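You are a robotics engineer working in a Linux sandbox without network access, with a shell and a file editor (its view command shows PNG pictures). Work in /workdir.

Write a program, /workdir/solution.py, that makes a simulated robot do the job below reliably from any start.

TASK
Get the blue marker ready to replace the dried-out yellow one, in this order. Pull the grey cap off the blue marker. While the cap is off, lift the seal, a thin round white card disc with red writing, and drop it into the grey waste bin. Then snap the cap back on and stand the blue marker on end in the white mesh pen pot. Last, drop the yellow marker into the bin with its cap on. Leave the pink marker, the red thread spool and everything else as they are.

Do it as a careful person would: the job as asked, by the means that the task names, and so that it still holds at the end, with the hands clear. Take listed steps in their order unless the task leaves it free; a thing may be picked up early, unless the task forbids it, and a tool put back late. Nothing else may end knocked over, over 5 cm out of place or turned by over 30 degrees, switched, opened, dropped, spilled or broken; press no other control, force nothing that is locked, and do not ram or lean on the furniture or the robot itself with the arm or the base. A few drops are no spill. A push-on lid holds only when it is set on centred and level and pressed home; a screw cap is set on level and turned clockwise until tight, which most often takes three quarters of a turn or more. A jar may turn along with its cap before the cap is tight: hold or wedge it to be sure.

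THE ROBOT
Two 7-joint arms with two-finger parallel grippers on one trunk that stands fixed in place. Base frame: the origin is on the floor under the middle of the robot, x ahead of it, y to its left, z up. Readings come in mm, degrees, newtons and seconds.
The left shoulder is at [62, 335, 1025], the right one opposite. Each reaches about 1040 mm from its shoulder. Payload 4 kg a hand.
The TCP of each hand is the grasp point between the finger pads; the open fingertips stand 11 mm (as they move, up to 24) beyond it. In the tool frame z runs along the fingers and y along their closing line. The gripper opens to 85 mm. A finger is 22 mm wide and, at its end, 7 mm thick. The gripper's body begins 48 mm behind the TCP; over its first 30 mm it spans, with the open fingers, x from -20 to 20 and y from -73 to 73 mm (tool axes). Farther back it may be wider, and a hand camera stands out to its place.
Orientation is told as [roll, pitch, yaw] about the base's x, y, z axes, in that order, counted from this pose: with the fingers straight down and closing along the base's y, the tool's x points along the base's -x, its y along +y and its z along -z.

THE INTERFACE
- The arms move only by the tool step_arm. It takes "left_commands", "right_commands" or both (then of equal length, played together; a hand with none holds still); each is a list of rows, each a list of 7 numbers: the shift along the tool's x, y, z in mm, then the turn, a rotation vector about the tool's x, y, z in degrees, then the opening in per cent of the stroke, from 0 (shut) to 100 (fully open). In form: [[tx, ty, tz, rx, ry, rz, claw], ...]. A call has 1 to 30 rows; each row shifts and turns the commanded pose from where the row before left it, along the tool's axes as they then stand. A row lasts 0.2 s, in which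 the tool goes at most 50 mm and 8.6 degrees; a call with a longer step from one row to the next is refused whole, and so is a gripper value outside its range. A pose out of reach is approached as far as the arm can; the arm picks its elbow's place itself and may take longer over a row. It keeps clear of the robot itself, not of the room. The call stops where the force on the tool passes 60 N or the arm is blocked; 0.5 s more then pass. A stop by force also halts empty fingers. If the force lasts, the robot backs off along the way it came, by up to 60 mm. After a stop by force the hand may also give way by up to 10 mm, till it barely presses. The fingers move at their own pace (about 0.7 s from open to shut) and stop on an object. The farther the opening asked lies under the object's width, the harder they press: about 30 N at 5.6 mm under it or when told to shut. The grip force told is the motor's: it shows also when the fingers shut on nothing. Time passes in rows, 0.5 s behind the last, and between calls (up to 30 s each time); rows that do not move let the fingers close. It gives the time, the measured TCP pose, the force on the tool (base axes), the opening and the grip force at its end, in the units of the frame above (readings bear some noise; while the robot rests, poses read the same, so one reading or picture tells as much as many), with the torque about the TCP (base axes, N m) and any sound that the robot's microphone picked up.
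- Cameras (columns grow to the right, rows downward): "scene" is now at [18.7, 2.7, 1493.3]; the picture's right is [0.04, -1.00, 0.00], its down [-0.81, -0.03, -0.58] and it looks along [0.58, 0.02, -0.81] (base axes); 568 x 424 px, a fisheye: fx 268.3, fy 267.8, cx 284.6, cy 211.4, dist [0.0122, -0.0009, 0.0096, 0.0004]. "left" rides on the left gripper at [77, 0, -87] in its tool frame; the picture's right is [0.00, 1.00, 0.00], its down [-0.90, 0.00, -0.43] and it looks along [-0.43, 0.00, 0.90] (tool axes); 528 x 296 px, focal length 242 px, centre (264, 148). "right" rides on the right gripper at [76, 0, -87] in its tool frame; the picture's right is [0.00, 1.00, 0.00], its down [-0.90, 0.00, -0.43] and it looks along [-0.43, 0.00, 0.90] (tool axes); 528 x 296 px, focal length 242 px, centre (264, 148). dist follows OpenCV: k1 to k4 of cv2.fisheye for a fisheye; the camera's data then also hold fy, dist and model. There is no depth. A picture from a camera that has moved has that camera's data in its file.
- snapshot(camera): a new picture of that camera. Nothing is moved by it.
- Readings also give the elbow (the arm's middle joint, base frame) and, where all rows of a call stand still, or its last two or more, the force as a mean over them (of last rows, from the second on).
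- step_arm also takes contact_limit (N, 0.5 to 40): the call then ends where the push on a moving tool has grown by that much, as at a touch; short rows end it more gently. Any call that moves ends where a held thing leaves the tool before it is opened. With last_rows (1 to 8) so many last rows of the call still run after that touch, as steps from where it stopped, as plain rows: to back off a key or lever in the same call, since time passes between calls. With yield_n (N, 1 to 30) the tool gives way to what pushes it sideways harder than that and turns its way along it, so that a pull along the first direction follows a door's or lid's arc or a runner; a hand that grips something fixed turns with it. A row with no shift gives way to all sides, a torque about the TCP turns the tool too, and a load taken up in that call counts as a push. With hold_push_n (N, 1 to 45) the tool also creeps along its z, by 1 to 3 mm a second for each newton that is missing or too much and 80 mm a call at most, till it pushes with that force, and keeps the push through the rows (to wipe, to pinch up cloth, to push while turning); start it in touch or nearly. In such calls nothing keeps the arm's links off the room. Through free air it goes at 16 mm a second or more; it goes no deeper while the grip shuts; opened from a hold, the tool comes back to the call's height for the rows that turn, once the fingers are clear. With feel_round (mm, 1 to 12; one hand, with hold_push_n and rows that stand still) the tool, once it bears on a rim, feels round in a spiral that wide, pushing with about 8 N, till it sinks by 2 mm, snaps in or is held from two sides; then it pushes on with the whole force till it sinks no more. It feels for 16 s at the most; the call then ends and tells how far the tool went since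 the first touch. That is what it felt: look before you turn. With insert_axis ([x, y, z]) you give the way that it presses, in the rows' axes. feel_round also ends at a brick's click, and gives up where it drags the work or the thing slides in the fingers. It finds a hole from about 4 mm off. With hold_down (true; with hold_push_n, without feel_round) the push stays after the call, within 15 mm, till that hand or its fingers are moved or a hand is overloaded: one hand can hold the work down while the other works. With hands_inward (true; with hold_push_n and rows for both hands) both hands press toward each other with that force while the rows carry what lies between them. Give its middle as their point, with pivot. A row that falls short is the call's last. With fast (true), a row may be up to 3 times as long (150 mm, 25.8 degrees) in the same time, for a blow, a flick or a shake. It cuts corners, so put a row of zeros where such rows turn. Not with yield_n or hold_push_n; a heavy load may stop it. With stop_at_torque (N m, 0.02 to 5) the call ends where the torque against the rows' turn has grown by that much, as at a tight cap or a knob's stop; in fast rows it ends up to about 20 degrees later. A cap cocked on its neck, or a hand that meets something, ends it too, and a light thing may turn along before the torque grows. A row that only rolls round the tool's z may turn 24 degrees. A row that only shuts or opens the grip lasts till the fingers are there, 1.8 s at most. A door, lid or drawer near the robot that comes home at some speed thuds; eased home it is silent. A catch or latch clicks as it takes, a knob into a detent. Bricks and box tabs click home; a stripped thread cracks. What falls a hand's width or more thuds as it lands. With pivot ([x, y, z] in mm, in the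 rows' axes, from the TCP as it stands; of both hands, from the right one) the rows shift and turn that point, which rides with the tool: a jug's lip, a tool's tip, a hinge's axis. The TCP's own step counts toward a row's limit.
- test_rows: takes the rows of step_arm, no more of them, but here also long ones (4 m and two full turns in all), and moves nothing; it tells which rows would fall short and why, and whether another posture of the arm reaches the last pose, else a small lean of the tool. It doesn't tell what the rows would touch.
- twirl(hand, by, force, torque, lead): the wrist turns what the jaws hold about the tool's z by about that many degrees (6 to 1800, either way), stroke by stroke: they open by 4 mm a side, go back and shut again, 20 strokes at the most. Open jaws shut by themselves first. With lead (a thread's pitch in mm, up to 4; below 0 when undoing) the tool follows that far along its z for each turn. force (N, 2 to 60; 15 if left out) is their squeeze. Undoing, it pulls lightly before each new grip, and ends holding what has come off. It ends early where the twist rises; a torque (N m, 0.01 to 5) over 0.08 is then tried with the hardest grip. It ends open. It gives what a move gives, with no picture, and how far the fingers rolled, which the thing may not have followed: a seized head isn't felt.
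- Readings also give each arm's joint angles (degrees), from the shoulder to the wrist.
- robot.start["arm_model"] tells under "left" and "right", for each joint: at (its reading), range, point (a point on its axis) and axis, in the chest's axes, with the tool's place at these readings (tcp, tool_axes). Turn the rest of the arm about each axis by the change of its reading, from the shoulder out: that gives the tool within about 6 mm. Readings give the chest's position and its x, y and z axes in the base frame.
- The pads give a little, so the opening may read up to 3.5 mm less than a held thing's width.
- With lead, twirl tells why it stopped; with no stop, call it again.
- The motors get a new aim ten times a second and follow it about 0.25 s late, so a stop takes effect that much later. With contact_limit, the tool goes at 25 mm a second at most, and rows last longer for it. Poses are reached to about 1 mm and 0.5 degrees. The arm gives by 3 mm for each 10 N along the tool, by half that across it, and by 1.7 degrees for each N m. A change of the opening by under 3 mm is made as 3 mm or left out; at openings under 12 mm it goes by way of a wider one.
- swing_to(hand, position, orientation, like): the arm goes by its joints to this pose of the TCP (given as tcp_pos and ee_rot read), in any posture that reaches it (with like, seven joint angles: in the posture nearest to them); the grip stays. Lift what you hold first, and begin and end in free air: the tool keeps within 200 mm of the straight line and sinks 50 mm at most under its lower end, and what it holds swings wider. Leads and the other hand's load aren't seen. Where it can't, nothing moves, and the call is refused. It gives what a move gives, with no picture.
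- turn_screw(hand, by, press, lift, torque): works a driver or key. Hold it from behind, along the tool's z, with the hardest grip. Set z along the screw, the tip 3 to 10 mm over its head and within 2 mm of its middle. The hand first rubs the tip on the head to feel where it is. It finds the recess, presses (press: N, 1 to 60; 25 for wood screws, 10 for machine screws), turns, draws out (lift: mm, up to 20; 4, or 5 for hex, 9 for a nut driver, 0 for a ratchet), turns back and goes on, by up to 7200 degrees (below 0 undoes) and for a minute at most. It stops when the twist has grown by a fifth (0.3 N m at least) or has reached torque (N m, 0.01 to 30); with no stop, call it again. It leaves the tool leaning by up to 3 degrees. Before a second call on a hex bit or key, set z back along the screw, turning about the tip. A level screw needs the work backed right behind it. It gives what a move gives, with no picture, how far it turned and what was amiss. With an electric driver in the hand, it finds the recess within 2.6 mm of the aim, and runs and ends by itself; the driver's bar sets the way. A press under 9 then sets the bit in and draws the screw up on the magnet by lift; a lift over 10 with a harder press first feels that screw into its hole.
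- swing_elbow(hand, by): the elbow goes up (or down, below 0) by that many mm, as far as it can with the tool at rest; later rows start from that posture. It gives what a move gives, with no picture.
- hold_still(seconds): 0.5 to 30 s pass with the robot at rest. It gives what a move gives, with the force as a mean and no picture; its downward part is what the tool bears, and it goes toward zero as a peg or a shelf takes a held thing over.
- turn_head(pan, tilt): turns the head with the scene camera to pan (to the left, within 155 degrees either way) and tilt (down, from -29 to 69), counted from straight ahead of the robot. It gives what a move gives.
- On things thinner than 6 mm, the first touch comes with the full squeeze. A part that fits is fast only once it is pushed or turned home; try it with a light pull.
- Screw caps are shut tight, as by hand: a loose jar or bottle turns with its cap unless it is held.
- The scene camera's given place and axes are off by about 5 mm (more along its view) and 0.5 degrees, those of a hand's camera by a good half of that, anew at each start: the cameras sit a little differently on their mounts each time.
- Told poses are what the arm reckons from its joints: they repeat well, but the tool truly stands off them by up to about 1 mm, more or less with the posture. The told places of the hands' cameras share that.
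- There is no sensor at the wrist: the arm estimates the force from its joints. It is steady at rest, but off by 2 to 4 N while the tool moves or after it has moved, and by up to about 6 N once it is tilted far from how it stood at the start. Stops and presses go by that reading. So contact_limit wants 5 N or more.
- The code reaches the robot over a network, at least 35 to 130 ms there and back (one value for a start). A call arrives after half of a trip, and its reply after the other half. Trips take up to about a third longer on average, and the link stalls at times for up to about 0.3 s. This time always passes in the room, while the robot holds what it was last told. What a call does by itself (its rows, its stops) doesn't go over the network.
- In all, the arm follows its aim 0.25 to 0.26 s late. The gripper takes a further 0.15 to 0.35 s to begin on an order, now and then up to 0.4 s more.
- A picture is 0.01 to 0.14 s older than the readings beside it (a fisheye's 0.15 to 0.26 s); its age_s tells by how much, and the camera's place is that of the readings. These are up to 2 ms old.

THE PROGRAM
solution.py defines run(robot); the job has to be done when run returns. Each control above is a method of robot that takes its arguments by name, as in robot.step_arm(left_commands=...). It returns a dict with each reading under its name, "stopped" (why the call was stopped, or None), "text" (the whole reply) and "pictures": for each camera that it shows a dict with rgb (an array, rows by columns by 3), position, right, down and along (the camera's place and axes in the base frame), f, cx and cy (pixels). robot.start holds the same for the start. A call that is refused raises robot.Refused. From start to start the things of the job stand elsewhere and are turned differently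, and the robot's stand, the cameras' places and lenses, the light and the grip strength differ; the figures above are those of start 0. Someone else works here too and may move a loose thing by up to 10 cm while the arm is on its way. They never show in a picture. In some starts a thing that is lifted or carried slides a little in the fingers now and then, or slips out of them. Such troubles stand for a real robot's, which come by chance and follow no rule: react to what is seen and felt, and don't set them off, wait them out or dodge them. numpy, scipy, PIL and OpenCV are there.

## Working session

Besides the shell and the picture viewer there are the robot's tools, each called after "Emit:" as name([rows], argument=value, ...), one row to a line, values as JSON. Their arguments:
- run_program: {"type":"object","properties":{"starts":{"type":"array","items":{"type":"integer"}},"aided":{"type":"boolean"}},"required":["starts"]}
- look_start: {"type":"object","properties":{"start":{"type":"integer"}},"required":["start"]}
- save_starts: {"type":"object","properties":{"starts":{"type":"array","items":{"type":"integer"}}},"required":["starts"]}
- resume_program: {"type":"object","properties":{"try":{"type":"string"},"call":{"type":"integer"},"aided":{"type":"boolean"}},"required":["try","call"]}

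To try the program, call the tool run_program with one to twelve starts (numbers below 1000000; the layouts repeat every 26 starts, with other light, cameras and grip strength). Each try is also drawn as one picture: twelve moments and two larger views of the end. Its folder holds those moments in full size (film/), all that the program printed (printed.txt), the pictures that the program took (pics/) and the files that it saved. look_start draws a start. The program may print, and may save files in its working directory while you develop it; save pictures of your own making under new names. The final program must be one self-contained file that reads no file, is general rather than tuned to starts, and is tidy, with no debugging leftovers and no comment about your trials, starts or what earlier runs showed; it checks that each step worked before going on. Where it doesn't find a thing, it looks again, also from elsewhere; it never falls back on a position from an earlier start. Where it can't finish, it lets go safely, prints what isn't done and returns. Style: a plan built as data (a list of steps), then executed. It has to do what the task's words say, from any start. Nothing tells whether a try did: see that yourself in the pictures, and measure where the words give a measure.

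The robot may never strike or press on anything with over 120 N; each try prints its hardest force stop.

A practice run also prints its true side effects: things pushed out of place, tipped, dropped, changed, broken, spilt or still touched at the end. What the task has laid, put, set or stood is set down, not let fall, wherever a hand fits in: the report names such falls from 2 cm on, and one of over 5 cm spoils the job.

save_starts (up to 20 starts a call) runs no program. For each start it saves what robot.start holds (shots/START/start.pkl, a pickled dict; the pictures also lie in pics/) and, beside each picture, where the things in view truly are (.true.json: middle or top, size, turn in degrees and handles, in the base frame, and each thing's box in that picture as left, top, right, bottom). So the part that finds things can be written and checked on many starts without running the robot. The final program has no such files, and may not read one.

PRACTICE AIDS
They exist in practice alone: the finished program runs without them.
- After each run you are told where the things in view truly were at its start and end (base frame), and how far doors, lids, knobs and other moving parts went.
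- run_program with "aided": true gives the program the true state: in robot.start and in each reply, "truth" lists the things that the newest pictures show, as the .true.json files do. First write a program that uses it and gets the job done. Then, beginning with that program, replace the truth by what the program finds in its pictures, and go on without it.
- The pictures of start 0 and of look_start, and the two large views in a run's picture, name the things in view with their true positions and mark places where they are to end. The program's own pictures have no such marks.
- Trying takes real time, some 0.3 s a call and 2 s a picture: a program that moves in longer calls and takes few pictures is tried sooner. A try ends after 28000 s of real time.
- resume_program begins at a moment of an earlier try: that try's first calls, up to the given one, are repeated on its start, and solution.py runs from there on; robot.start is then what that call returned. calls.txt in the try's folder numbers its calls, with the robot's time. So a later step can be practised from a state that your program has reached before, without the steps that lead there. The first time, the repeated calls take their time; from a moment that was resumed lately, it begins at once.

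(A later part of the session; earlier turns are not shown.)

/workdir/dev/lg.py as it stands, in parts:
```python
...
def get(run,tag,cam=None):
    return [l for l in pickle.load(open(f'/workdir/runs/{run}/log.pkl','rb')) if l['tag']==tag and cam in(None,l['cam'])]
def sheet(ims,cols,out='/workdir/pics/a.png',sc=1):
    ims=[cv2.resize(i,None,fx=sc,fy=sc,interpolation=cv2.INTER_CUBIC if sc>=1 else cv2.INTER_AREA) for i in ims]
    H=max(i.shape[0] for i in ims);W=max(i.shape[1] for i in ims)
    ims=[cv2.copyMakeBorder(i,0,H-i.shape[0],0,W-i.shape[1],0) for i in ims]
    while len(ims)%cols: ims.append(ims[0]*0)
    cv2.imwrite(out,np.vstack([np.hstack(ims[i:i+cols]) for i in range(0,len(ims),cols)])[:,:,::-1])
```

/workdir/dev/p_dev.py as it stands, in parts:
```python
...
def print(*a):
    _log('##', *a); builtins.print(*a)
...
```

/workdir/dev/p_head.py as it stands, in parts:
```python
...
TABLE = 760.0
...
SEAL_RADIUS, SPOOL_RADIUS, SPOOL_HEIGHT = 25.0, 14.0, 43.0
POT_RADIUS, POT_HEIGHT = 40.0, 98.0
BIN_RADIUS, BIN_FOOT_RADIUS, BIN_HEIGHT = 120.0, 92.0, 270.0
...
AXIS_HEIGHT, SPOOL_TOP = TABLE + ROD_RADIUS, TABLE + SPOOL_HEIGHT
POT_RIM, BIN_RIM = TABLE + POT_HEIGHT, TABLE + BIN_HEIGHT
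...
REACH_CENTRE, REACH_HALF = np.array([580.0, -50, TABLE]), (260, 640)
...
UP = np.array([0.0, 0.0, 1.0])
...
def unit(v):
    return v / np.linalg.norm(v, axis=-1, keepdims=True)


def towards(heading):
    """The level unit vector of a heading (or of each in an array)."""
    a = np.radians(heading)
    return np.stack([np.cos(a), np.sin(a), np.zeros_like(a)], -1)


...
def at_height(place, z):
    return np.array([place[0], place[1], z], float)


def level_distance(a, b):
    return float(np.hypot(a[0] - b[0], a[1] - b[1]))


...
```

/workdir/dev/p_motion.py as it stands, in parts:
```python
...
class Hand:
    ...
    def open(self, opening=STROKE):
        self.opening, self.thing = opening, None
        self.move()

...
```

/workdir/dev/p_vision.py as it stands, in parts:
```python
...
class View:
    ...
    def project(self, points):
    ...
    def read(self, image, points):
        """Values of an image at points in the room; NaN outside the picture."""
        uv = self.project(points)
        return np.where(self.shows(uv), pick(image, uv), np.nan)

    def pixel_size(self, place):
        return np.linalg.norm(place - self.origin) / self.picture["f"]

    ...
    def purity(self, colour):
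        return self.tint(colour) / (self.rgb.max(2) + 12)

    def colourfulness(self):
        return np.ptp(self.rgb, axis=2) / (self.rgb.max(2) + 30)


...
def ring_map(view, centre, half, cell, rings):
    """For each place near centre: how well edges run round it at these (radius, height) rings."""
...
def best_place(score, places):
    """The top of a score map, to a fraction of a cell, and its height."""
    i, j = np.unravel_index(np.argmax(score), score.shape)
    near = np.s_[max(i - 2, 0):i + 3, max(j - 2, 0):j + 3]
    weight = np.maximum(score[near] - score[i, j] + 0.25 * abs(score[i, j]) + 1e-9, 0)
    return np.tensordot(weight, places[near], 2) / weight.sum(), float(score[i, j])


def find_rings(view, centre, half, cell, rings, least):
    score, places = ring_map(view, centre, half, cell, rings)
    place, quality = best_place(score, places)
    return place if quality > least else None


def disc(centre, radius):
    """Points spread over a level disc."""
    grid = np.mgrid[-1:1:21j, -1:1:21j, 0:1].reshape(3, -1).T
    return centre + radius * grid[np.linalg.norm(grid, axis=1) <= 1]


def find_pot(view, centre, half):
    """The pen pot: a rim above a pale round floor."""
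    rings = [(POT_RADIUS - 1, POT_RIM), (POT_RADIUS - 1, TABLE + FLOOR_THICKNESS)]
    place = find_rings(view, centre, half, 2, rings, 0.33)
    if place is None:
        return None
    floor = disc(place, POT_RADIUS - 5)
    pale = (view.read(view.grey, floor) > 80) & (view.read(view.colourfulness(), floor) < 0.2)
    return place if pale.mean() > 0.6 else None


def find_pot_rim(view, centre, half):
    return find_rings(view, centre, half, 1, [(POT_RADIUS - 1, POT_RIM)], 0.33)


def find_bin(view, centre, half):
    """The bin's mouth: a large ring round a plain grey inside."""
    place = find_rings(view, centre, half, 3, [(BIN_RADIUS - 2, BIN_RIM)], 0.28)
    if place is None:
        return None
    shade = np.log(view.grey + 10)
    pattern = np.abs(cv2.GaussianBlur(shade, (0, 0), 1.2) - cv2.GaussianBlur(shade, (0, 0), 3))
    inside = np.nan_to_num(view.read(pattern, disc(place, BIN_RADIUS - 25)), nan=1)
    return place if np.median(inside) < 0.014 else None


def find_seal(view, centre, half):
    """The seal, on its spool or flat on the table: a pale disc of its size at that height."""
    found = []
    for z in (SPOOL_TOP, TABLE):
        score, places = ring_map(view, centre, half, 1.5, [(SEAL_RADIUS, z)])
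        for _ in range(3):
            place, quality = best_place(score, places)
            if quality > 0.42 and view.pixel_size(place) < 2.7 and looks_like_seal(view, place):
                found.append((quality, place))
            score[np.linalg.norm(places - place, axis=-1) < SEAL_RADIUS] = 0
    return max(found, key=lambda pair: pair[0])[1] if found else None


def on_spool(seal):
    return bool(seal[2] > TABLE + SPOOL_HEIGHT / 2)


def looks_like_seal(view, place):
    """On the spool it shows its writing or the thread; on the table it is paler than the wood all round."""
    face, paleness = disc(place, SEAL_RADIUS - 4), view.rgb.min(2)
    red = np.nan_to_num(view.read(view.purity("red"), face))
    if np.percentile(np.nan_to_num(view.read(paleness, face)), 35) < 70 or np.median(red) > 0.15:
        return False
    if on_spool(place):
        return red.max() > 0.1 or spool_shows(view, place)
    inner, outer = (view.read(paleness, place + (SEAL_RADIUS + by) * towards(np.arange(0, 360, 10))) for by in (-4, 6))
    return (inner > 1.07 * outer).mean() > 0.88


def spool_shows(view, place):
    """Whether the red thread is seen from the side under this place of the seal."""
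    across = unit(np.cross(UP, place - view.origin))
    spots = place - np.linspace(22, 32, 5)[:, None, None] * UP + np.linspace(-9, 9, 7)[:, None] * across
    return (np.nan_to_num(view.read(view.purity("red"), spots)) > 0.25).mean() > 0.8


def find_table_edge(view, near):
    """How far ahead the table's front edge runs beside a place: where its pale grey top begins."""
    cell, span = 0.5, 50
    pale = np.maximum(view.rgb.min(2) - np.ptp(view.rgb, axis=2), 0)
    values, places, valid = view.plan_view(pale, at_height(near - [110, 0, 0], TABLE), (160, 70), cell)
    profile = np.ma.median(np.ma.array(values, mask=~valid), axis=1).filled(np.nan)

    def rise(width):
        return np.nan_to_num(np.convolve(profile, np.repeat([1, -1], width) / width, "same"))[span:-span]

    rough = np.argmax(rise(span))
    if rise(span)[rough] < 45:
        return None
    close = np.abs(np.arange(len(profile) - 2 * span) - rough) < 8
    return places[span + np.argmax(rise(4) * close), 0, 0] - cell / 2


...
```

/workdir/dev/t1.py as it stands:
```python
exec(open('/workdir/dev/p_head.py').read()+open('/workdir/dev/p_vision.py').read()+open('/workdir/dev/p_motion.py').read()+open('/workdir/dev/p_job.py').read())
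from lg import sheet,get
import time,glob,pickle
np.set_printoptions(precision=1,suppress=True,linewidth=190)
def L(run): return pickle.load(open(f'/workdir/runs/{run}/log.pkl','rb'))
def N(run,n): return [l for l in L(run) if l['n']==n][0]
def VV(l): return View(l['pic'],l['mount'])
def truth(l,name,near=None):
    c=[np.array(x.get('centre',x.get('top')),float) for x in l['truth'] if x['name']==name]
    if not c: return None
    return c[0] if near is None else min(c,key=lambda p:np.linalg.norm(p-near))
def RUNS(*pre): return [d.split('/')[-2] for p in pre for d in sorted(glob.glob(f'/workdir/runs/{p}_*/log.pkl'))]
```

```bash
cd /workdir/dev && grep -n "bin_yellow\|hover_over_bin\|sight\|##\|locate" ../runs/018_start202/log.txt | tail -50 | cut -c1-220; cat lg.py
```

```text
157:131 l shut<take<bin_yellow 144.3 [580.6 139.8 784.7] F [-0.8, -0.3, -0.1] w 15.7 q [24 49  6 82 -6 49 74]
158:133 l travel<sight<hover_over_bin 147.9 [ 568.4  402.2 1130. ] F [-1.7, 0.3, -0.6] w 15.7 q [ 2 20 16 68 -6 83 95]
159:134 snap left sight<hover_over_bin<drop_into_bin marker[572, 401, 1113]/-173.0/90 marker cap[579, 344, 1113]/-173.0/90
160:136 snap scene overview<locate<sight marker[572, 400, 1113]/-173.0/90
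161:   = locate  [ 567.2  399.7 1030. ]
162:138 l travel<sight<hover_over_bin 150.0 [ 567.4  399.7 1129.8] F [-0.4, 0.5, -1.6] w 15.7 q [ 2 20 16 68 -6 83 95]
163:139 snap left sight<hover_over_bin<drop_into_bin marker[571, 398, 1113]/-173.0/90 marker cap[578, 341, 1113]/-173.0/90
164:141 r travel<look_from<locate 152.3 [ 520.6 -199.7 1079.4] F [0.8, 0.2, 0.5] w 85.1 q [  9  22   0  74 -10  83  82]
165:142 snap right look_from<locate<sight marker[571, 399, 1113]/-173.0/90 marker cap[578, 342, 1113]/-173.0/90
168:147 r travel<look_from<locate 160.0 [ 540.7 -480.3 1079.6] F [-0.7, 2.7, 0.6] w 85.1 q [-8 27 16 66 -7 88 83]
169:148 snap right look_from<locate<sight
172:153 snap scene overview<locate<sight
173:   = locate  [ 571.7  395.6 1030. ]
174:155 l travel<sight<hover_over_bin 166.2 [ 571.9  396.3 1130.1] F [-0.5, 1.7, -1.3] w 15.7 q [ 2 21 15 67 -6 83 95]
175:156 snap left sight<hover_over_bin<drop_into_bin marker[575, 395, 1114]/-174.0/90 marker cap[582, 338, 1114]/-174.0/90
176:## Could not drop the yellow marker into the bin: the bin is not where it was.
178:158 r travel<look_from<locate 169.3 [ 540.6 -480.5 1080.3] F [-0.9, 1.3, 0.6] w 85.1 q [-9 27 16 66 -7 89 83]
179:159 snap right look_from<locate<sight marker[575, 395, 1113]/-174.0/90 marker cap[582, 338, 1113]/-174.0/90
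182:164 snap scene overview<locate<sight
183:   = locate  [ 569.7  396.1 1030. ]
184:166 l travel<sight<hover_over_bin 175.3 [ 569.6  396.1 1129.6] F [-0.2, 1.3, -0.6] w 15.7 q [ 2 20 15 68 -6 83 95]
185:167 snap left sight<hover_over_bin<drop_into_bin marker[573, 394, 1113]/-174.0/90 marker cap[579, 337, 1113]/-174.0/90
186:169 snap scene overview<locate<sight marker cap[580, 337, 1113]/-174.0/90
187:   = locate  [ 569.6  396.2 1030. ]
188:171 l travel<sight<hover_over_bin 177.4 [ 569.7  396.1 1129.7] F [-0.1, 1.2, -0.6] w 15.7 q [ 2 20 15 68 -6 83 95]
189:172 snap left sight<hover_over_bin<drop_into_bin
190:174 snap scene overview<locate<sight
191:   = locate  [ 563.8  403.  1030. ]
192:176 l travel<sight<hover_over_bin 180.1 [ 564.5  403.4 1130.4] F [0.2, -0.7, -0.5] w 15.7 q [ 2 20 16 68 -6 83 95]
193:177 snap left sight<hover_over_bin<drop_into_bin marker[568, 402, 1114]/-173.0/90 marker cap[575, 345, 1114]/-173.0/90
194:## Could not drop the yellow marker into the bin: the bin is not where it was.
196:178 snap right look_from<locate<sight
197:180 snap scene overview<locate<sight marker[567, 401, 1113]/-173.0/90 marker cap[575, 345, 1113]/-173.0/90
198:   = locate  [ 571.3  399.5 1030. ]
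199:182 l travel<sight<hover_over_bin 182.7 [ 571.3  399.7 1130. ] F [-0.4, 0.9, -0.9] w 15.7 q [ 2 20 15 67 -6 83 95]
200:183 snap left sight<hover_over_bin<drop_into_bin marker[574, 398, 1113]/-174.0/90 marker cap[581, 341, 1114]/-173.0/90
201:185 snap scene overview<locate<sight marker[574, 398, 1114]/-174.0/90
202:   = locate  [ 567.2  399.4 1030. ]
203:187 l travel<sight<hover_over_bin 184.8 [ 566.9  399.7 1128.9] F [0.2, 0.5, -1.1] w 15.7 q [ 2 20 15 68 -6 82 95]
204:188 snap left sight<hover_over_bin<drop_into_bin marker[570, 398, 1113]/-174.0/90 marker cap[577, 341, 1113]/-174.0/90
205:   = sight  [ 568.8  400.9 1030. ]
206:189 l drop_into_bin<bin_yellow 186.0 [ 568.5  402.  1050.8] F [-1.0, 2.5, -0.1] w 15.7 q [ 3 21 17 81 -7 68 97]
207:190 l open<drop_into_bin<bin_yellow 187.7 [ 569.   401.8 1049.8] F [-0.1, 1.8, -1.1] w 85.1 q [ 3 21 17 81 -7 69 97] heard: thud
208:191 l drop_into_bin<bin_yellow 188.7 [ 569.2  402.  1129.5] F [-0.6, 1.0, -2.0] w 85.1 q [ 2 20 16 67 -6 83 96]
209:193 l travel<sight<hover_over_bin 189.5 [ 568.8  401.2 1129.8] F [-0.6, 1.0, -1.9] w 85.1 q [ 2 20 16 67 -6 83 96]
210:194 snap left sight<hover_over_bin<is_binned round gree[567, 404, 773]/-88.0/158 marker[588, 402, 772]/8.0/90 marker cap[595, 345, 772]/8.0/90
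211:   = sight  [ 568.1  401.9 1030. ]
213:196 l travel<go_home<bin_yellow 192.5 [ 479.9  300.2 1219.5] F [-1.2, 0.4, -0.6] w 85.1 q [  4  17  -1  54   1 109 156]
214:197 l swing_home<go_home<bin_yellow 193.3 [ 479.8  300.5 1219.7] F [-0.6, 0.9, -1.1] w 85.1 q [  3  17  -1  54   0 109 156]
215:## The job is done.
import pickle,sys,cv2,numpy as np
def get(run,tag,cam=None):
    return [l for l in pickle.load(open(f'/workdir/runs/{run}/log.pkl','rb')) if l['tag']==tag and cam in(None,l['cam'])]
def sheet(ims,cols,out='/workdir/pics/a.png',sc=1):
    ims=[cv2.resize(i,None,fx=sc,fy=sc,interpolation=cv2.INTER_CUBIC if sc>=1 else cv2.INTER_AREA) for i in ims]
    H=max(i.shape[0] for i in ims);W=max(i.shape[1] for i in ims)
    ims=[cv2.copyMakeBorder(i,0,H-i.shape[0],0,W-i.shape[1],0) for i in ims]
    while len(ims)%cols: ims.append(ims[0]*0)
    cv2.imwrite(out,np.vstack([np.hstack(ims[i:i+cols]) for i in range(0,len(ims),cols)])[:,:,::-1])
```

```bash
cd /workdir/dev && grep -n "##\|slide_seal\|= edge\|= sight\|round gree" ../runs/018_start206/log.txt | cut -c1-200 | head -70
```

```text
5:5 snap left look_from<locate<survey marker[600, -102, 768]/-90.0/90 round gree[600, 40, 803]/-90.0/0 marker[580, 138, 768]/-90.0/90 waste bin[528, 464, 895]/79.0/0 pen pot[553, -303, 809]/-103.0/0
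65:   = sight  [599.8  39.2 803. ]
73:## Could not drop the seal into the bin: stopped in row 14 (left hand): the held thing left the tool; the commanded pose is now the measured one.
80:75 snap left sight<hover_over_bin<is_binned round gree[580, 278, 760]/-18.0/180
81:   = sight  [ 528.7  464.  1030. ]
91:   = sight  [579.8 278.4 760. ]
92:   = edge 421.5549912150667
93:89 l open<slide_seal<free_seal 100.9 [590.9 244.1 897.9] F [-0.4, 0.4, 1.3] w 0.0 q [14 38  9 80 -7 62 86]
94:91 l travel<slide_seal<free_seal 102.5 [580.5 283.5 799.8] F [-0.2, 0.2, 0.7] w 0.0 q [23 47 16 87  4 50 76]
95:92 l slide_seal<free_seal<pinch_seal 105.2 [580.1 282.5 787. ] F [-0.6, -0.4, 1.9] w 0.0 q [24 48 17 87  3 48 76] stopped in row 11 (left hand): the force on the tool changed by as much as was aske
96:93 l slide_seal<free_seal<pinch_seal 107.7 [499.5 283.1 786.7] F [1.9, 0.3, 6.5] w 0.0 q [ 28  42  18 104   5  39  72]
97:94 l slide_seal<free_seal<pinch_seal 109.1 [499.4 273.4 823.6] F [-0.1, 0.2, 1.6] w 0.0 q [ 29  38  18 102   5  45  72]
98:95 l open<slide_seal<free_seal 110.8 [499.5 273.5 823.6] F [-0.1, 0.3, 1.5] w 85.3 q [ 29  38  18 102   5  45  72]
99:   = slide_seal None 
101:99 snap left sight<look_at_seal<free_seal round gree[514, 278, 760]/-18.0/180
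102:   = sight  [514.5 277.6 760. ]
103:   = edge 421.27556624579597
104:101 l open<slide_seal<free_seal 114.6 [511.2 248.5 897.5] F [-1.1, 0.7, 0.5] w 0.0 q [17 29 10 97 -6 54 85]
105:103 l travel<slide_seal<free_seal 116.0 [514.6 278.2 798.7] F [1.0, -0.7, 1.8] w 0.0 q [ 13  39   9 103  -9  39  92]
106:104 l slide_seal<free_seal<pinch_seal 118.5 [513.4 277.9 784.9] F [-0.7, 0.5, 2.5] w 0.0 q [ 12  40   9 104  -9  37  92] stopped in row 10 (left hand): the force on the tool changed by as much as 
107:105 l slide_seal<free_seal<pinch_seal 121.1 [437.7 277.6 784.7] F [1.6, 0.3, 6.1] w 0.0 q [ 13  34   7 119  -9  28  91]
108:106 l slide_seal<free_seal<pinch_seal 122.4 [436.9 278.3 822.7] F [-0.6, -0.5, 0.4] w 0.0 q [ 14  29   8 117  -7  34  90]
109:107 l open<slide_seal<free_seal 124.2 [436.9 278.2 822.9] F [-0.9, -0.1, 0.3] w 85.3 q [ 14  29   8 117  -7  34  90]
110:   = slide_seal None 
112:111 snap left sight<look_at_seal<free_seal round gree[458, 277, 760]/-19.0/180
113:   = sight  [458.5 276.1 760. ]
114:   = edge 420.7520864152042
115:113 l open<slide_seal<free_seal 127.6 [448.6 247.5 898. ] F [0.3, 0.0, 1.5] w 0.0 q [ 20  22  10 109  -5  49  84]
116:115 l travel<slide_seal<free_seal 129.0 [459.2 276.3 797.7] F [-0.1, 0.6, 1.5] w 0.0 q [ 14  34   9 114  -9  33  92]
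117:116 l slide_seal<free_seal<pinch_seal 131.5 [459.3 276.1 784.9] F [0.5, 0.3, 3.2] w 0.0 q [ 13  36   8 114 -10  31  92] stopped in row 10 (left hand): the force on the tool changed by as much as w
118:117 l slide_seal<free_seal<pinch_seal 132.8 [428.9 276.4 784.7] F [1.6, -0.5, 4.6] w 0.0 q [ 14  33   8 121 -10  26  91]
119:118 l slide_seal<free_seal<pinch_seal 134.2 [427.4 276.8 822.9] F [-0.7, -0.1, 0.5] w 0.0 q [ 14  28   9 119  -8  33  90]
120:119 l open<slide_seal<free_seal 135.9 [427.4 276.8 822.7] F [-0.7, -0.1, 0.5] w 85.3 q [ 14  28   9 119  -8  33  90]
121:   = slide_seal None 
123:123 snap left sight<look_at_seal<free_seal round gree[437, 277, 760]/-18.0/180
124:   = sight  [437.3 275.9 760. ]
125:   = edge 420.57540653000547
126:125 l open<slide_seal<free_seal 139.3 [439.2 245.8 897.7] F [0.4, 0.8, 1.9] w 0.0 q [ 19  21   9 111  -4  48  82]
127:127 l travel<slide_seal<free_seal 140.8 [436.9 276.2 798.4] F [0.1, 0.0, 1.3] w 0.0 q [ 14  32   8 118  -8  30  90]
128:128 l slide_seal<free_seal<pinch_seal 143.1 [436.9 276.1 784.9] F [1.0, -0.7, 2.0] w 0.0 q [ 13  34   7 119  -9  28  91] stopped in row 9 (left hand): the force on the tool changed by as much as w
129:129 l slide_seal<free_seal<pinch_seal 144.0 [429.2 276.1 784.7] F [2.4, -0.5, 5.2] w 0.0 q [ 13  33   7 120  -9  26  90]
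130:130 l slide_seal<free_seal<pinch_seal 145.4 [427.7 276.2 822.7] F [0.5, -0.6, 1.2] w 0.0 q [ 14  28   8 119  -7  33  89]
131:131 l open<slide_seal<free_seal 147.1 [427.5 276.1 822.8] F [0.4, -0.6, 1.1] w 85.3 q [ 14  28   8 119  -7  34  89]
132:   = slide_seal None 
134:135 snap left sight<look_at_seal<free_seal round gree[432, 277, 760]/-18.0/180
135:   = sight  [431.5 276.  760. ]
136:   = edge 420.2210466303755
137:137 l open<slide_seal<free_seal 150.5 [439.8 245.7 897.8] F [1.2, 0.9, 1.1] w 0.0 q [ 18  21   8 110  -4  48  82]
138:139 l travel<slide_seal<free_seal 151.9 [431.7 276.6 798.5] F [0.2, -0.3, 1.3] w 0.0 q [ 13  32   7 119  -8  30  89]
139:140 l slide_seal<free_seal<pinch_seal 154.4 [432.1 276.5 784.7] F [-0.5, -0.5, 1.6] w 0.0 q [ 12  34   6 120  -8  27  90] stopped in row 10 (left hand): the force on the tool changed by as much as
140:141 l slide_seal<free_seal<pinch_seal 155.2 [428.2 275.4 784.6] F [1.8, 0.1, 5.3] w 0.0 q [ 13  33   6 120  -8  26  89]
141:142 l slide_seal<free_seal<pinch_seal 156.5 [427.4 275.6 823.2] F [-0.2, 1.1, 0.7] w 0.0 q [ 14  28   7 119  -6  33  88]
142:143 l open<slide_seal<free_seal 158.1 [427.2 275.6 823.1] F [-0.4, 0.8, 1.0] w 85.3 q [ 14  28   7 119  -6  33  88]
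143:   = slide_seal None 
145:147 snap left sight<look_at_seal<free_seal round gree[429, 276, 760]/-18.0/180
146:   = sight  [428.6 275.2 760. ]
147:   = edge 420.3703064485948
155:## Could not drop the seal into the bin: stopped in row 3 (left hand): the held thing left the tool; the commanded pose is now the measured one.
162:164 snap left sight<hover_over_bin<is_binned round gree[424, 271, 760]/-18.0/180
163:   = sight  [ 528.3  464.  1030. ]
172:   = sight  [424.5 270.8 760. ]
173:   = edge 420.7371021292925
183:186 snap left sight<hover_over_bin<drop_into_bin round gree[537, 463, 1084]/-69.0/99
184:   = sight  [ 528.   461.6 1030. ]
186:## Could not drop the seal into the bin: stopped in row 3 (left hand): the held thing left the tool; the commanded pose is now the measured one.
193:196 snap left sight<hover_over_bin<is_binned round gree[507, 471, 764]/-60.0/0
194:   = sight  [ 528.3  463.7 1030. ]
242:   = sight  [ 554.2 -300.9  764. ]
269:   = sight  [ 528.8  463.2 1030. ]
274:262 snap left sight<hover_over_bin<is_binned round gree[536, 484, 764]/-15.0/0 marker[579, 479, 772]/-167.0/90 marker cap[592, 423, 772]/-167.0/90
```

```bash
cd /workdir/dev && cat > t30.py <<'EOF'
exec(open('t1.py').read())
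ims=[]
for n in (134,139,188,194):
    l=N('018_start202',n); v=VV(l); c=np.array([568,402,1030.])
    score,places=ring_map(v,c,130,3,[(BIN_RADIUS-2,BIN_RIM)])
    p,q=best_place(score,places)
    shade = np.log(v.grey + 10)
    pattern = np.abs(cv2.GaussianBlur(shade, (0, 0), 1.2) - cv2.GaussianBlur(shade, (0, 0), 3))
    inside = np.nan_to_num(v.read(pattern, disc(p, BIN_RADIUS - 25)), nan=1)
    print(n,p,round(q,3),np.median(inside),(inside==1).mean())
    ims.append(l['pic']['rgb'])
sheet(ims,2)
# statistics over all hover_over_bin pictures
for run in RUNS('013','017','018'):
    out=[]
    for l in L(run):
        if 'hover_over_bin' in l['tag'] and l['cam']=='left':
            v=VV(l); c=at_height(v.tcp,1030.)
            score,places=ring_map(v,c,130,3,[(BIN_RADIUS-2,BIN_RIM)])
            p,q=best_place(score,places)
            shade = np.log(v.grey + 10)
            pattern = np.abs(cv2.GaussianBlur(shade, (0, 0), 1.2) - cv2.GaussianBlur(shade, (0, 0), 3))
            inside = np.nan_to_num(v.read(pattern, disc(p, BIN_RADIUS - 25)), nan=1)
            out.append(f"{q:.2f}/{np.median(inside)*1000:.0f}")
    print(run,*out[:8])
EOF
python t30.py
```

```text
134 [ 568.7  401.5 1030. ] 0.56 0.015765287 0.0031545741324921135
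139 [ 569.   401.2 1030. ] 0.538 0.014304047 0.0031545741324921135
188 [ 569.1  400.8 1030. ] 0.535 0.013154053 0.0031545741324921135
194 [ 568.4  401.7 1030. ] 0.714 0.007852091 0.0031545741324921135
013_start100 0.51/8 0.46/13
013_start101 0.51/9 0.47/10
013_start102 0.57/6 0.54/7
013_start103 0.55/9 0.48/11
013_start104 0.65/7
013_start105 0.62/6 0.57/8
013_start106 0.54/10 0.55/12
013_start107 0.57/8 0.53/11
013_start108 0.53/8 0.47/9
013_start109 0.50/5 0.47/6
013_start110 0.53/8 0.47/10
013_start111 0.50/6 0.44/9
017_start104 0.65/7 0.67/8 0.68/8 0.52/9 0.63/7 0.48/13 0.68/8
017_start120 0.65/8
017_start121 0.65/3 0.51/5 0.62/3
017_start122 0.66/3 0.66/3 0.66/3 0.68/3
017_start123 0.70/7 0.55/9 0.67/8 0.54/13 0.68/8
017_start124 0.69/5 0.69/4 0.52/5 0.69/4 0.50/7 0.70/4
017_start125 0.65/4 0.54/5 0.64/4 0.46/8 0.68/5
017_start126 0.63/4
017_start127 0.66/3 0.66/4 0.66/3 0.67/3
017_start128 0.69/5
018_start200 0.59/6 0.65/5 0.54/9 0.69/5
018_start201 0.53/4 0.63/3 0.50/7 0.67/4
018_start202 0.58/10 0.68/9 0.56/15 0.53/15 0.51/15 0.50/15 0.51/15 0.57/16
018_start203 0.52/6 0.65/5 0.46/9 0.64/5
018_start204 0.50/8 0.65/7 0.46/11 0.63/6
018_start205 0.54/8 0.66/8 0.51/12 0.67/8
018_start206 0.69/5 0.71/5 0.60/7 0.71/5 0.55/10 0.71/6
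018_start207 0.58/10 0.69/8 0.56/11 0.67/10
018_start208 0.49/10 0.62/7 0.42/11 0.60/7
018_start209 0.53/5 0.66/3 0.49/6 0.67/4
```

View /workdir/pics/a.png

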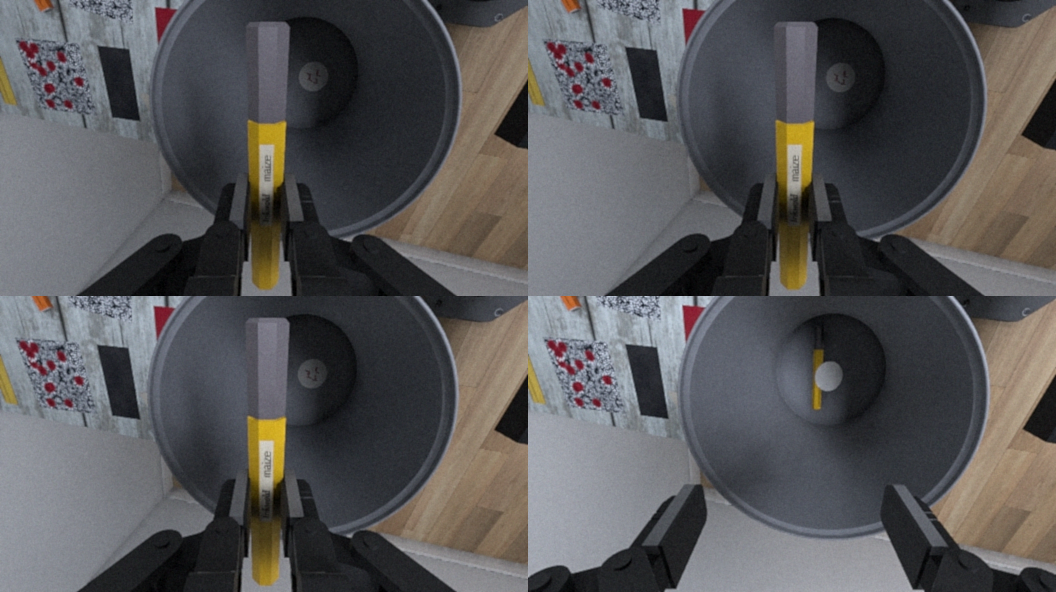

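```bash
cd /workdir/dev && cat > t31.py <<'EOF'
exec(open('t1.py').read())
for run in RUNS('009','010','011','012','013','017','018'):
    try: ls=L(run)
    except Exception as e: continue
    first={}; out=[]
    for l in ls:
        if not isinstance(l,dict) or 'truth' not in l: continue
        for t in l['truth'] or []:
            p=np.array(t.get('centre',t.get('top')),float)
            if t['name'] in('pen pot','waste bin','thread spool'): key=t['name']+('c' if 'centre' in t else 't')
            elif t['name']=='marker' and p[2]<775 and p[0]<720 and abs(p[1])<260: key='blue' if p[1]<0 else 'yel'
            elif t['name']=='round greeting topper' and abs(p[2]-803)<2: key='seal'
            else: continue
            if key in first and np.linalg.norm(first[key]-p)>12: out.append((l.get('n'),l['tag'][:25],key,p-first[key]))
            first[key]=p
    if out: print(run,out[:3])
EOF
python t31.py | cut -c1-260; grep -h "moved\|not where" ../runs/*/printed.txt | sort | uniq -c
```

```text
011_start2 [(26, 'watch<uncap', 'pen pott', array([  3., -20.,   0.])), (26, 'watch<uncap', 'pen potc', array([  3., -20.,   0.]))]
011_start20 [(31, 'watch<take<uncap', 'blue', array([-74.,   2.,   0.]))]
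011_start24 [(33, 'watch<take<uncap', 'blue', array([59.,  3.,  0.]))]
011_start25 [(37, 'watch<take<uncap', 'blue', array([-80.,  20.,   0.]))]
011_start3 [(33, 'watch<take<uncap', 'blue', array([-61.,   6.,   0.]))]
011_start9 [(37, 'watch<take<uncap', 'blue', array([-74.,   8.,   0.]))]
012_start16 [(111, 'drop_into_bin<bin_yellow', 'yel', array([-12., 210.,   4.]))]
012_start17 [(113, 'drop_into_bin<bin_yellow', 'yel', array([  1., 203.,   4.]))]
012_start2 [(33, 'watch<take<uncap', 'blue', array([-54.,  19.,   0.]))]
012_start23 [(35, 'watch<take<uncap', 'blue', array([-59.,  21.,   0.]))]
013_start101 [(35, 'watch<take<uncap', 'blue', array([-75.,   6.,   0.]))]
013_start102 [(35, 'watch<take<uncap', 'blue', array([59., 18.,  0.]))]
013_start103 [(39, 'watch<take<uncap', 'blue', array([-95.,  22.,   0.]))]
013_start106 [(33, 'watch<take<uncap', 'blue', array([-55.,  18.,   0.]))]
013_start107 [(35, 'watch<take<uncap', 'blue', array([-60.,   7.,   0.]))]
013_start108 [(115, 'drop_into_bin<bin_yellow', 'yel', array([-70., 220.,   4.]))]
017_start121 [(106, 'sight<hover_by_pot<is_pot', 'blue', array([  6., -16.,   0.])), (158, 'sight<hover_over_bin<is_b', 'yel', array([-54., 214.,   4.]))]
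017_start124 [(34, 'watch<take<uncap', 'blue', array([-74.,  19.,   0.]))]
017_start127 [(34, 'overview<locate<make_room', 'blue', array([-59.,  21.,   0.]))]
017_start128 [(40, 'watch<take<uncap', 'blue', array([91.,  4.,  0.]))]
018_start202 [(34, 'watch<take<uncap', 'blue', array([-75.,   2.,   0.]))]
018_start205 [(36, 'watch<take<uncap', 'blue', array([-75.,   6.,   0.]))]
018_start206 [(36, 'watch<take<uncap', 'blue', array([59., 19.,  0.]))]
018_start207 [(40, 'watch<take<uncap', 'blue', array([-96.,  20.,   0.]))]
      4 Could not drop the seal into the bin: the seal is not where it was.
      2 Could not drop the yellow marker into the bin: the bin is not where it was.
      1 Could not drop the yellow marker into the bin: the yellow marker is not where it was.
```

```bash
cd /workdir/dev && cp p_head.py p_vision.py p_motion.py p_job.py /tmp/ && mkdir -p bak2 && cp p_*.py bak2/ && cat t23.py; echo ------; cat t21.py
```

```text
exec(open('t1.py').read()); DBG=0
from multiprocessing import Pool
def one(r):
    out=[]; T=L(r)[0]; S=truth(T,'round greeting topper')
    for l in L(r):
        if not l["tag"].startswith(("survey","overview<survey","bin_yellow","views","watch<take<uncap","watch<take<recap","sight<pinch")): continue
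        v=VV(l); c=find_cap(v,REACH_CENTRE,REACH_HALF)
        if c: out.append(f"{r} {l['n']} {l['cam']} {l['tag']} CAP {c.at(18)}")
        s=find_seal(v,REACH_CENTRE,REACH_HALF)
        if s is not None and (S is None or np.linalg.norm(s-S)>10): out.append(f"{r} {l['n']} {l['cam']} {l['tag']} SEAL {s} {S}")
        if s is None and (l['tag'].startswith('sight<pinch') or l['tag']=='survey' and l['cam']=='left'): out.append(f"{r} {l['n']} {l['tag']} no seal")
    return out
with Pool(2) as p:
    for o in p.map(one,RUNS('011','012','013')): 
        for x in o: print(x)
------
exec(open('t1.py').read())
DBG=1
r='014_start104'
for l in L(r):
    t=time.time(); v=VV(l); c=find_cap(v,REACH_CENTRE,REACH_HALF) if l['n']<5 else find_cap(v,np.array([650,-200,768.]),170)
    print(l['n'],l['cam'],c and (c.at(18),c.heading),round(time.time()-t,1))
r='013_start104'
for n in (5,34,51,54,57,60,63,68):
    l=N(r,n); v=VV(l); t=time.time(); s=find_seal(v,REACH_CENTRE,REACH_HALF)
    print(n,l['cam'],s,round(time.time()-t,1), s is not None and find_table_edge(v,s), v.origin)
```

```bash
cd /workdir/dev && python - <<'EOF'
import re
s=open('p_vision.py').read()
old=s[s.index('def find_rings('):s.index('def disc(')]
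s=s.replace(old,'')
s=s.replace('''    place = find_rings(view, centre, half, 2, rings, 0.33)
    if place is None:
        return None
    floor = disc(place, POT_RADIUS - 5)
    pale = (view.read(view.grey, floor) > 80) & (view.read(view.colourfulness(), floor) < 0.2)
    return place if pale.mean() > 0.6 else None
''','''    place, quality = best_place(*ring_map(view, centre, half, 2, rings))
    floor = disc(place, POT_RADIUS - 5)
    pale = (view.read(view.grey, floor) > 80) & (view.read(view.colourfulness(), floor) < 0.2)
    return place if quality > 0.33 and pale.mean() > 0.6 else None
''')
s=s.replace('''    return find_rings(view, centre, half, 1, [(POT_RADIUS - 1, POT_RIM)], 0.33)
''','''    place, quality = best_place(*ring_map(view, centre, half, 1, [(POT_RADIUS - 1, POT_RIM)]))
    return place if quality > 0.33 else None
''')
s=s.replace('''    place = find_rings(view, centre, half, 3, [(BIN_RADIUS - 2, BIN_RIM)], 0.28)
    if place is None:
        return None
''','''    place, quality = best_place(*ring_map(view, centre, half, 3, [(BIN_RADIUS - 2, BIN_RIM)]))
''')
s=s.replace("return place if np.median(inside) < 0.014 else None","return place if quality > 0.28 and np.median(inside) < 0.05 * quality else None")
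open('p_vision.py','w').write(s)
EOF
cat > t32.py <<'EOF'
exec(open('t1.py').read())
ims=[]
for run in ('017_start122','017_start128','017_start120','017_start126'):
    for l in L(run):
        S=[t for t in l['truth'] or [] if t['name']=='round greeting topper']
        if S and S[0]['centre'][2]<790:
            v=VV(l); c=np.array(S[0]['centre'],float)
            res=[]
            for z in (SPOOL_TOP,TABLE+9,TABLE):
                score,places=ring_map(v,c,40,1.5,[(SEAL_RADIUS,z)])
                p,q=best_place(score,places)
                pal=v.rgb.min(2)
                inner, outer = (v.read(pal, p + (SEAL_RADIUS + by) * towards(np.arange(0, 360, 10))) for by in (-4, 6))
                res.append(f"{p-c} q{q:.2f} r{(inner>1.07*outer).mean():.2f}")
            print(run[-3:],l['n'],l['cam'],l['tag'][:14],c,S[0]['tilt'],f"px{v.pixel_size(c):.1f}",*res)
            if v.pixel_size(c)<1.3 and len(ims)<8 and l['n']<100:
                u=v.project(c).astype(int); im=cv2.copyMakeBorder(l['pic']['rgb'],70,70,70,70,0)[u[1]:u[1]+140,u[0]:u[0]+140]; ims.append(im)
sheet(ims,4,sc=2)
EOF
python t32.py | cut -c1-200 | awk 'NR%2==1' | head -50
```

```text
122 52 left sight<hover_ov [517.   0. 769.] 158 px2.1 [-37.5 -37.5  34. ] q0.00 r0.00 [-37.5 -37.5  -0. ] q0.00 r0.00 [-37.5 -37.5  -9. ] q0.00 r0.00
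122 57 left look_from<loca [517.   0. 769.] 158 px1.9 [-3.4 -4.2 34. ] q0.32 r0.50 [-0.3 -2.2 -0. ] q0.53 r0.89 [-0.4 -1.9 -9. ] q0.62 r0.86
122 68 scene overview<locat [517.   0. 769.] 158 px3.3 [-29.1   4.3  34. ] q0.56 r1.00 [-6.  6. -0.] q0.59 r1.00 [ 0.1  6.5 -9. ] q0.58 r1.00
122 71 left look_from<loca [517.   0. 769.] 158 px2.5 [-4.6 21.7 34. ] q0.50 r0.58 [2.1 3.8 0. ] q0.47 r0.58 [ 1.  -9.5 -9. ] q0.46 r0.69
122 77 left look_from<loca [517.   0. 769.] 158 px1.9 [-2.5 -3.9 34. ] q0.32 r0.50 [ 0.2 -1.6 -0. ] q0.54 r0.89 [ 0.2 -1.2 -9. ] q0.62 r0.86
122 90 left sight<look_at_ [517.   0. 769.] 158 px1.0 [24.9 -3.8 34. ] q0.21 r0.39 [ 1.1 -1.  -0. ] q0.42 r0.83 [ 0.1  5.9 -9. ] q0.39 r0.75
122 98 scene overview<locat [517.   0. 769.] 158 px3.3 [-29.    4.3  34. ] q0.56 r1.00 [-5.9  6.  -0. ] q0.59 r1.00 [ 0.1  6.5 -9. ] q0.58 r1.00
122 101 left look_from<loca [517.   0. 769.] 158 px2.5 [-4.7 21.6 34. ] q0.48 r0.58 [ 2.   3.8 -0. ] q0.49 r0.61 [ 3.5 -1.4 -9. ] q0.46 r0.61
122 106 left look_from<loca [517.   0. 769.] 158 px1.9 [-3.3 -4.4 34. ] q0.32 r0.50 [-0.5 -2.1  0. ] q0.51 r0.89 [-0.4 -1.8 -9. ] q0.62 r0.86
122 114 scene overview<locat [517.   0. 769.] 158 px3.3 [-29.2   4.5  34. ] q0.55 r1.00 [-6.1  6.2  0. ] q0.58 r1.00 [-0.5  6.5 -9. ] q0.57 r1.00
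122 119 left look_from<loca [517.   0. 769.] 158 px2.5 [-4.6 22.  34. ] q0.44 r0.56 [1.8 2.9 0. ] q0.49 r0.61 [ 3.2 -2.2 -9. ] q0.50 r0.64
122 124 left look_from<loca [517.   0. 769.] 158 px1.9 [-3.4 -3.6 34. ] q0.33 r0.50 [-0.3 -1.7  0. ] q0.55 r0.86 [-0.3 -1.2 -9. ] q0.62 r0.86
122 137 left sight<look_at_ [517.   0. 769.] 158 px1.0 [ -2.5 -17.2  34. ] q0.23 r0.50 [ 1.2  0.1 -0. ] q0.44 r0.86 [ 0.5  6.8 -9. ] q0.39 r0.78
122 142 left look_from<loca [517.   0. 769.] 158 px2.5 [-3.7 21.1 34. ] q0.45 r0.61 [ 2.7  2.7 -0. ] q0.49 r0.64 [ 3.7 -2.4 -9. ] q0.49 r0.67
122 147 left look_from<loca [517.   0. 769.] 158 px1.9 [-2.3 -4.1 34. ] q0.32 r0.47 [ 0.4 -1.7  0. ] q0.53 r0.89 [ 0.5 -1.2 -9. ] q0.61 r0.86
122 160 left sight<look_at_ [517.   0. 769.] 158 px1.0 [ -3.9 -17.8  34. ] q0.24 r0.50 [ 0.6 -1.   0. ] q0.42 r0.86 [-0.6  5.7 -9. ] q0.39 r0.81
122 165 scene overview<locat [517.   0. 769.] 158 px3.3 [-31.5   3.8  34. ] q0.51 r1.00 [-7.8  4.1 -0. ] q0.54 r1.00 [-1.7  4.2 -9. ] q0.53 r0.94
122 174 left look_from<loca [517.   0. 769.] 158 px1.8 [  4.2 -13.2  34. ] q0.34 r0.89 [ 1.  -1.5  0. ] q0.53 r0.89 [ 0.3  1.7 -9. ] q0.49 r0.86
122 181 scene overview<locat [517.   0. 769.] 158 px3.3 [-32.7   2.2  34. ] q0.51 r1.00 [-10.    0.7   0. ] q0.57 r1.00 [-3.9  0.3 -9. ] q0.59 r0.97
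122 186 scene overview<locat [517.   0. 769.] 158 px3.3 [-31.4   3.4  34. ] q0.52 r1.00 [-8.7  3.6 -0. ] q0.54 r1.00 [-2.8  3.6 -9. ] q0.54 r1.00
122 195 left look_from<loca [517.   0. 769.] 158 px1.8 [  4.1 -14.   34. ] q0.35 r0.89 [ 0.9 -2.2  0. ] q0.50 r0.89 [ 0.2  1.1 -9. ] q0.48 r0.86
122 202 scene overview<locat [517.   0. 769.] 158 px3.3 [-32.5   2.   34. ] q0.50 r1.00 [-9.5  0.4 -0. ] q0.57 r1.00 [-3.4  0.1 -9. ] q0.58 r0.97
128 80 left sight<hover_ov [565.  61. 770.] 156 px2.3 [-37.5 -37.5  33. ] q0.00 r0.00 [-37.5 -37.5  -1. ] q0.00 r0.00 [-37.5 -37.5 -10. ] q0.00 r0.00
128 85 left look_from<loca [565.  61. 770.] 156 px1.9 [ 0.2 -4.4 33. ] q0.62 r0.78 [ 1.5  1.4 -1. ] q0.79 r0.94 [  2.4   2.9 -10. ] q0.78 r0.97
128 99 left sight<look_at_ [565.  61. 770.] 156 px1.0 [ -5.1 -14.7  33. ] q0.28 r0.58 [ 1.4 -0.4 -1. ] q0.46 r0.83 [  0.1   4.8 -10. ] q0.45 r0.89
128 109 left look_from<loca [565.  61. 770.] 156 px1.9 [-0.1 -5.1 33. ] q0.61 r0.81 [ 1.5  1.1 -1. ] q0.78 r0.94 [  2.3   2.4 -10. ] q0.77 r1.00
128 123 left sight<look_at_ [565.  61. 770.] 156 px1.0 [ -5.2 -14.   33. ] q0.28 r0.64 [ 2.  -0.3 -1. ] q0.46 r0.81 [  0.3   5.5 -10. ] q0.45 r0.89
120 56 scene overview<locat [560. -59. 760.] 0 px3.4 [-32.8   5.   43. ] q0.56 r1.00 [-7.8  2.4  9. ] q0.62 r1.00 [-1.3  1.8  0. ] q0.63 r1.00
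120 66 left sight<look_at_ [560. -59. 760.] 0 px1.0 [34.7 10.9 43. ] q0.27 r0.44 [ 1.3 -3.4  9. ] q0.52 r1.00 [0.6 0.7 0. ] q0.62 r1.00
120 82 left sight<look_at_ [560. -59. 760.] 0 px1.0 [35.3 10.2 43. ] q0.26 r0.39 [ 0.7 -3.5  9. ] q0.50 r1.00 [0.3 0.7 0. ] q0.63 r0.97
126 53 left sight<hover_ov [600. -14. 760.] 180 px2.1 [-37.5 -37.5  43. ] q0.00 r0.00 [-37.5 -37.5   9. ] q0.00 r0.00 [-37.5 -37.5  -0. ] q0.00 r0.00
126 58 left look_from<loca [600. -14. 760.] 180 px1.9 [-7.9 -2.6 43. ] q0.28 r0.83 [-0.6 -1.3  9. ] q0.60 r1.00 [ 1.1 -1.6  0. ] q0.65 r1.00
126 82 left sight<look_at_ [600. -14. 760.] 180 px1.0 [  3.6 -14.6  43. ] q0.24 r0.64 [ 1.3 -4.7  9. ] q0.47 r1.00 [ 0.9 -0.7  0. ] q0.60 r1.00
126 116 left sight<look_at_ [600. -14. 760.] 180 px1.0 [  3.6 -15.3  43. ] q0.23 r0.64 [ 1.4 -5.   9. ] q0.46 r1.00 [ 1.  -0.8  0. ] q0.61 r1.00
```

View /workdir/pics/a.png

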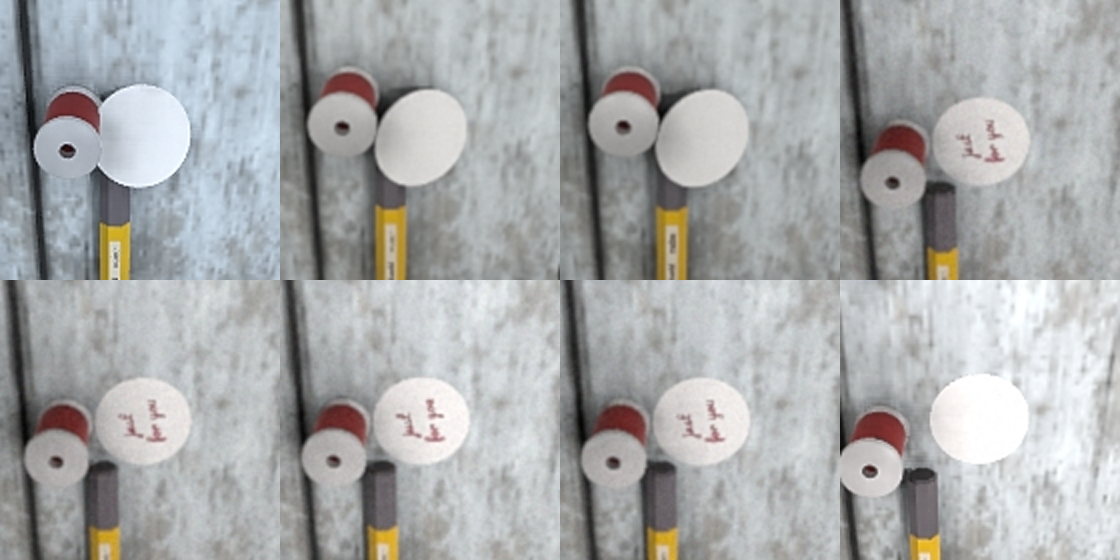

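```bash
cd /workdir/dev && python - <<'EOF'
s=open('p_vision.py').read()
a=s.index('def find_seal('); b=s.index('def find_table_edge(')
s=s[:a]+'''def find_seal(view, centre, half):
    """The seal: a pale disc of its size on the spool, flat on the table, or propped up on a marker."""
    found = []
    for z, least in ((SPOOL_TOP, 0.42), (TABLE, 0.36), (AXIS_HEIGHT, 0.33)):
        score, places = ring_map(view, centre, half, 1.5, [(SEAL_RADIUS, z)])
        for _ in range(3):
            place, quality = best_place(score, places)
            if quality > least and view.pixel_size(place) < 2.7 and looks_like_seal(view, place):
                found.append((quality, place if on_spool(place) else at_height(place, TABLE)))
            score[np.linalg.norm(places - place, axis=-1) < SEAL_RADIUS] = 0
    return max(found, key=lambda pair: pair[0])[1] if found else None


def on_spool(seal):
    return bool(seal[2] > TABLE + SPOOL_HEIGHT / 2)


def looks_like_seal(view, place):
    """On the spool it shows its writing or the thread; on the table its border is plain and paler than the wood."""
    face, paleness = disc(place, SEAL_RADIUS - 4), view.rgb.min(2)
    red = np.nan_to_num(view.read(view.purity("red"), face))
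    if np.percentile(np.nan_to_num(view.read(paleness, face)), 35) < 70 or np.median(red) > 0.15:
        return False
    if on_spool(place):
        return red.max() > 0.1 or spool_shows(view, place)
    inner, outer = (view.read(paleness, place + (SEAL_RADIUS + by) * towards(np.arange(0, 360, 10))) for by in (-5, 6))
    roughness = np.median(np.abs(np.diff(inner))) / np.median(inner)
    DBG.append((roughness, (inner > 1.07 * outer).mean(), np.median(inner / outer)))
    return (inner > 1.07 * outer).mean() > 0.7 and roughness < 0.5


def spool_shows(view, place, slack=0):
    """Whether the red thread is seen from the side under this place of the seal, give or take some slack."""
    across = unit(np.cross(UP, place - view.origin))
    spots = place - np.linspace(22, 32, 5)[:, None, None] * UP + np.linspace(-9, 9, 7)[:, None] * across
    red = np.nan_to_num(view.read(view.purity("red"), np.array([spots + k * slack * across for k in (-1, 0, 1)])))
    return (red > 0.25).mean((1, 2)).max() > 0.8


'''+s[b:]
open('p_vision.py','w').write(s)
EOF
cat > t33.py <<'EOF'
exec(open('t1.py').read()); DBG=[]
from multiprocessing import Pool
def one(r):
    out=[]; S=None
    for l in L(r):
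        s=truth(l,'round greeting topper'); S=s if s is not None else S
        if not any(k in l['tag'] for k in ('locate','look_at_seal','survey','watch<take<bin')): continue
        if l['cam']=='scene': continue
        v=VV(l)
        for z in (TABLE,AXIS_HEIGHT):
            score,places=ring_map(v,REACH_CENTRE,REACH_HALF,1.5,[(SEAL_RADIUS,z)])
            for _ in range(3):
                p,q=best_place(score,places); DBG.clear()
                if q>0.3 and v.pixel_size(p)<2.7 and looks_like_seal(v,p):
                    ok=S is not None and S[2]<790 and level_distance(S,p)<12
                    kind='T' if ok else 'spool' if S is not None and S[2]>790 and level_distance(S,p)<50 else 'F'
                    out.append((kind,r,l['n'],l['cam'],z,p,q,v.pixel_size(p),*DBG[0]))
                score[np.linalg.norm(places - p, axis=-1) < SEAL_RADIUS] = 0
    return out
with Pool(4) as p: res=sum(p.map(one,RUNS('013','017','018')),[])
pickle.dump(res,open('/tmp/r33.pkl','wb'))
for kind in ('T','spool','F'):
    a=np.array([x[6:] for x in res if x[0]==kind]); print(kind,len(a))
    with np.printoptions(precision=3): print(np.percentile(a,[0,5,50,95,100],axis=0))
EOF
nproc; time python t33.py
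```

```text
2
T 150
[[0.401 0.967 0.001 0.722 1.175]
 [0.447 0.976 0.004 0.861 1.216]
 [0.641 1.029 0.01  1.    1.363]
 [0.803 2.17  0.014 1.    1.625]
 [0.835 2.567 0.021 1.    1.843]]
spool 82
[[0.344 1.949 0.    0.75    nan]
 [0.581 2.57  0.002 0.972   nan]
 [0.697 2.64  0.003 1.      nan]
 [0.765 2.698 0.008 1.      nan]
 [0.805 2.699 0.009 1.      nan]]
F 96
[[0.324 1.005 0.002 0.722 1.13 ]
 [0.357 1.44  0.004 0.722 1.142]
 [0.398 2.578 0.021 0.778 1.491]
 [0.464 2.673 0.059 0.861 2.507]
 [0.511 2.698 0.083 0.944 3.091]]
real	0m46.595s
user	1m25.017s
sys	0m6.513s
```

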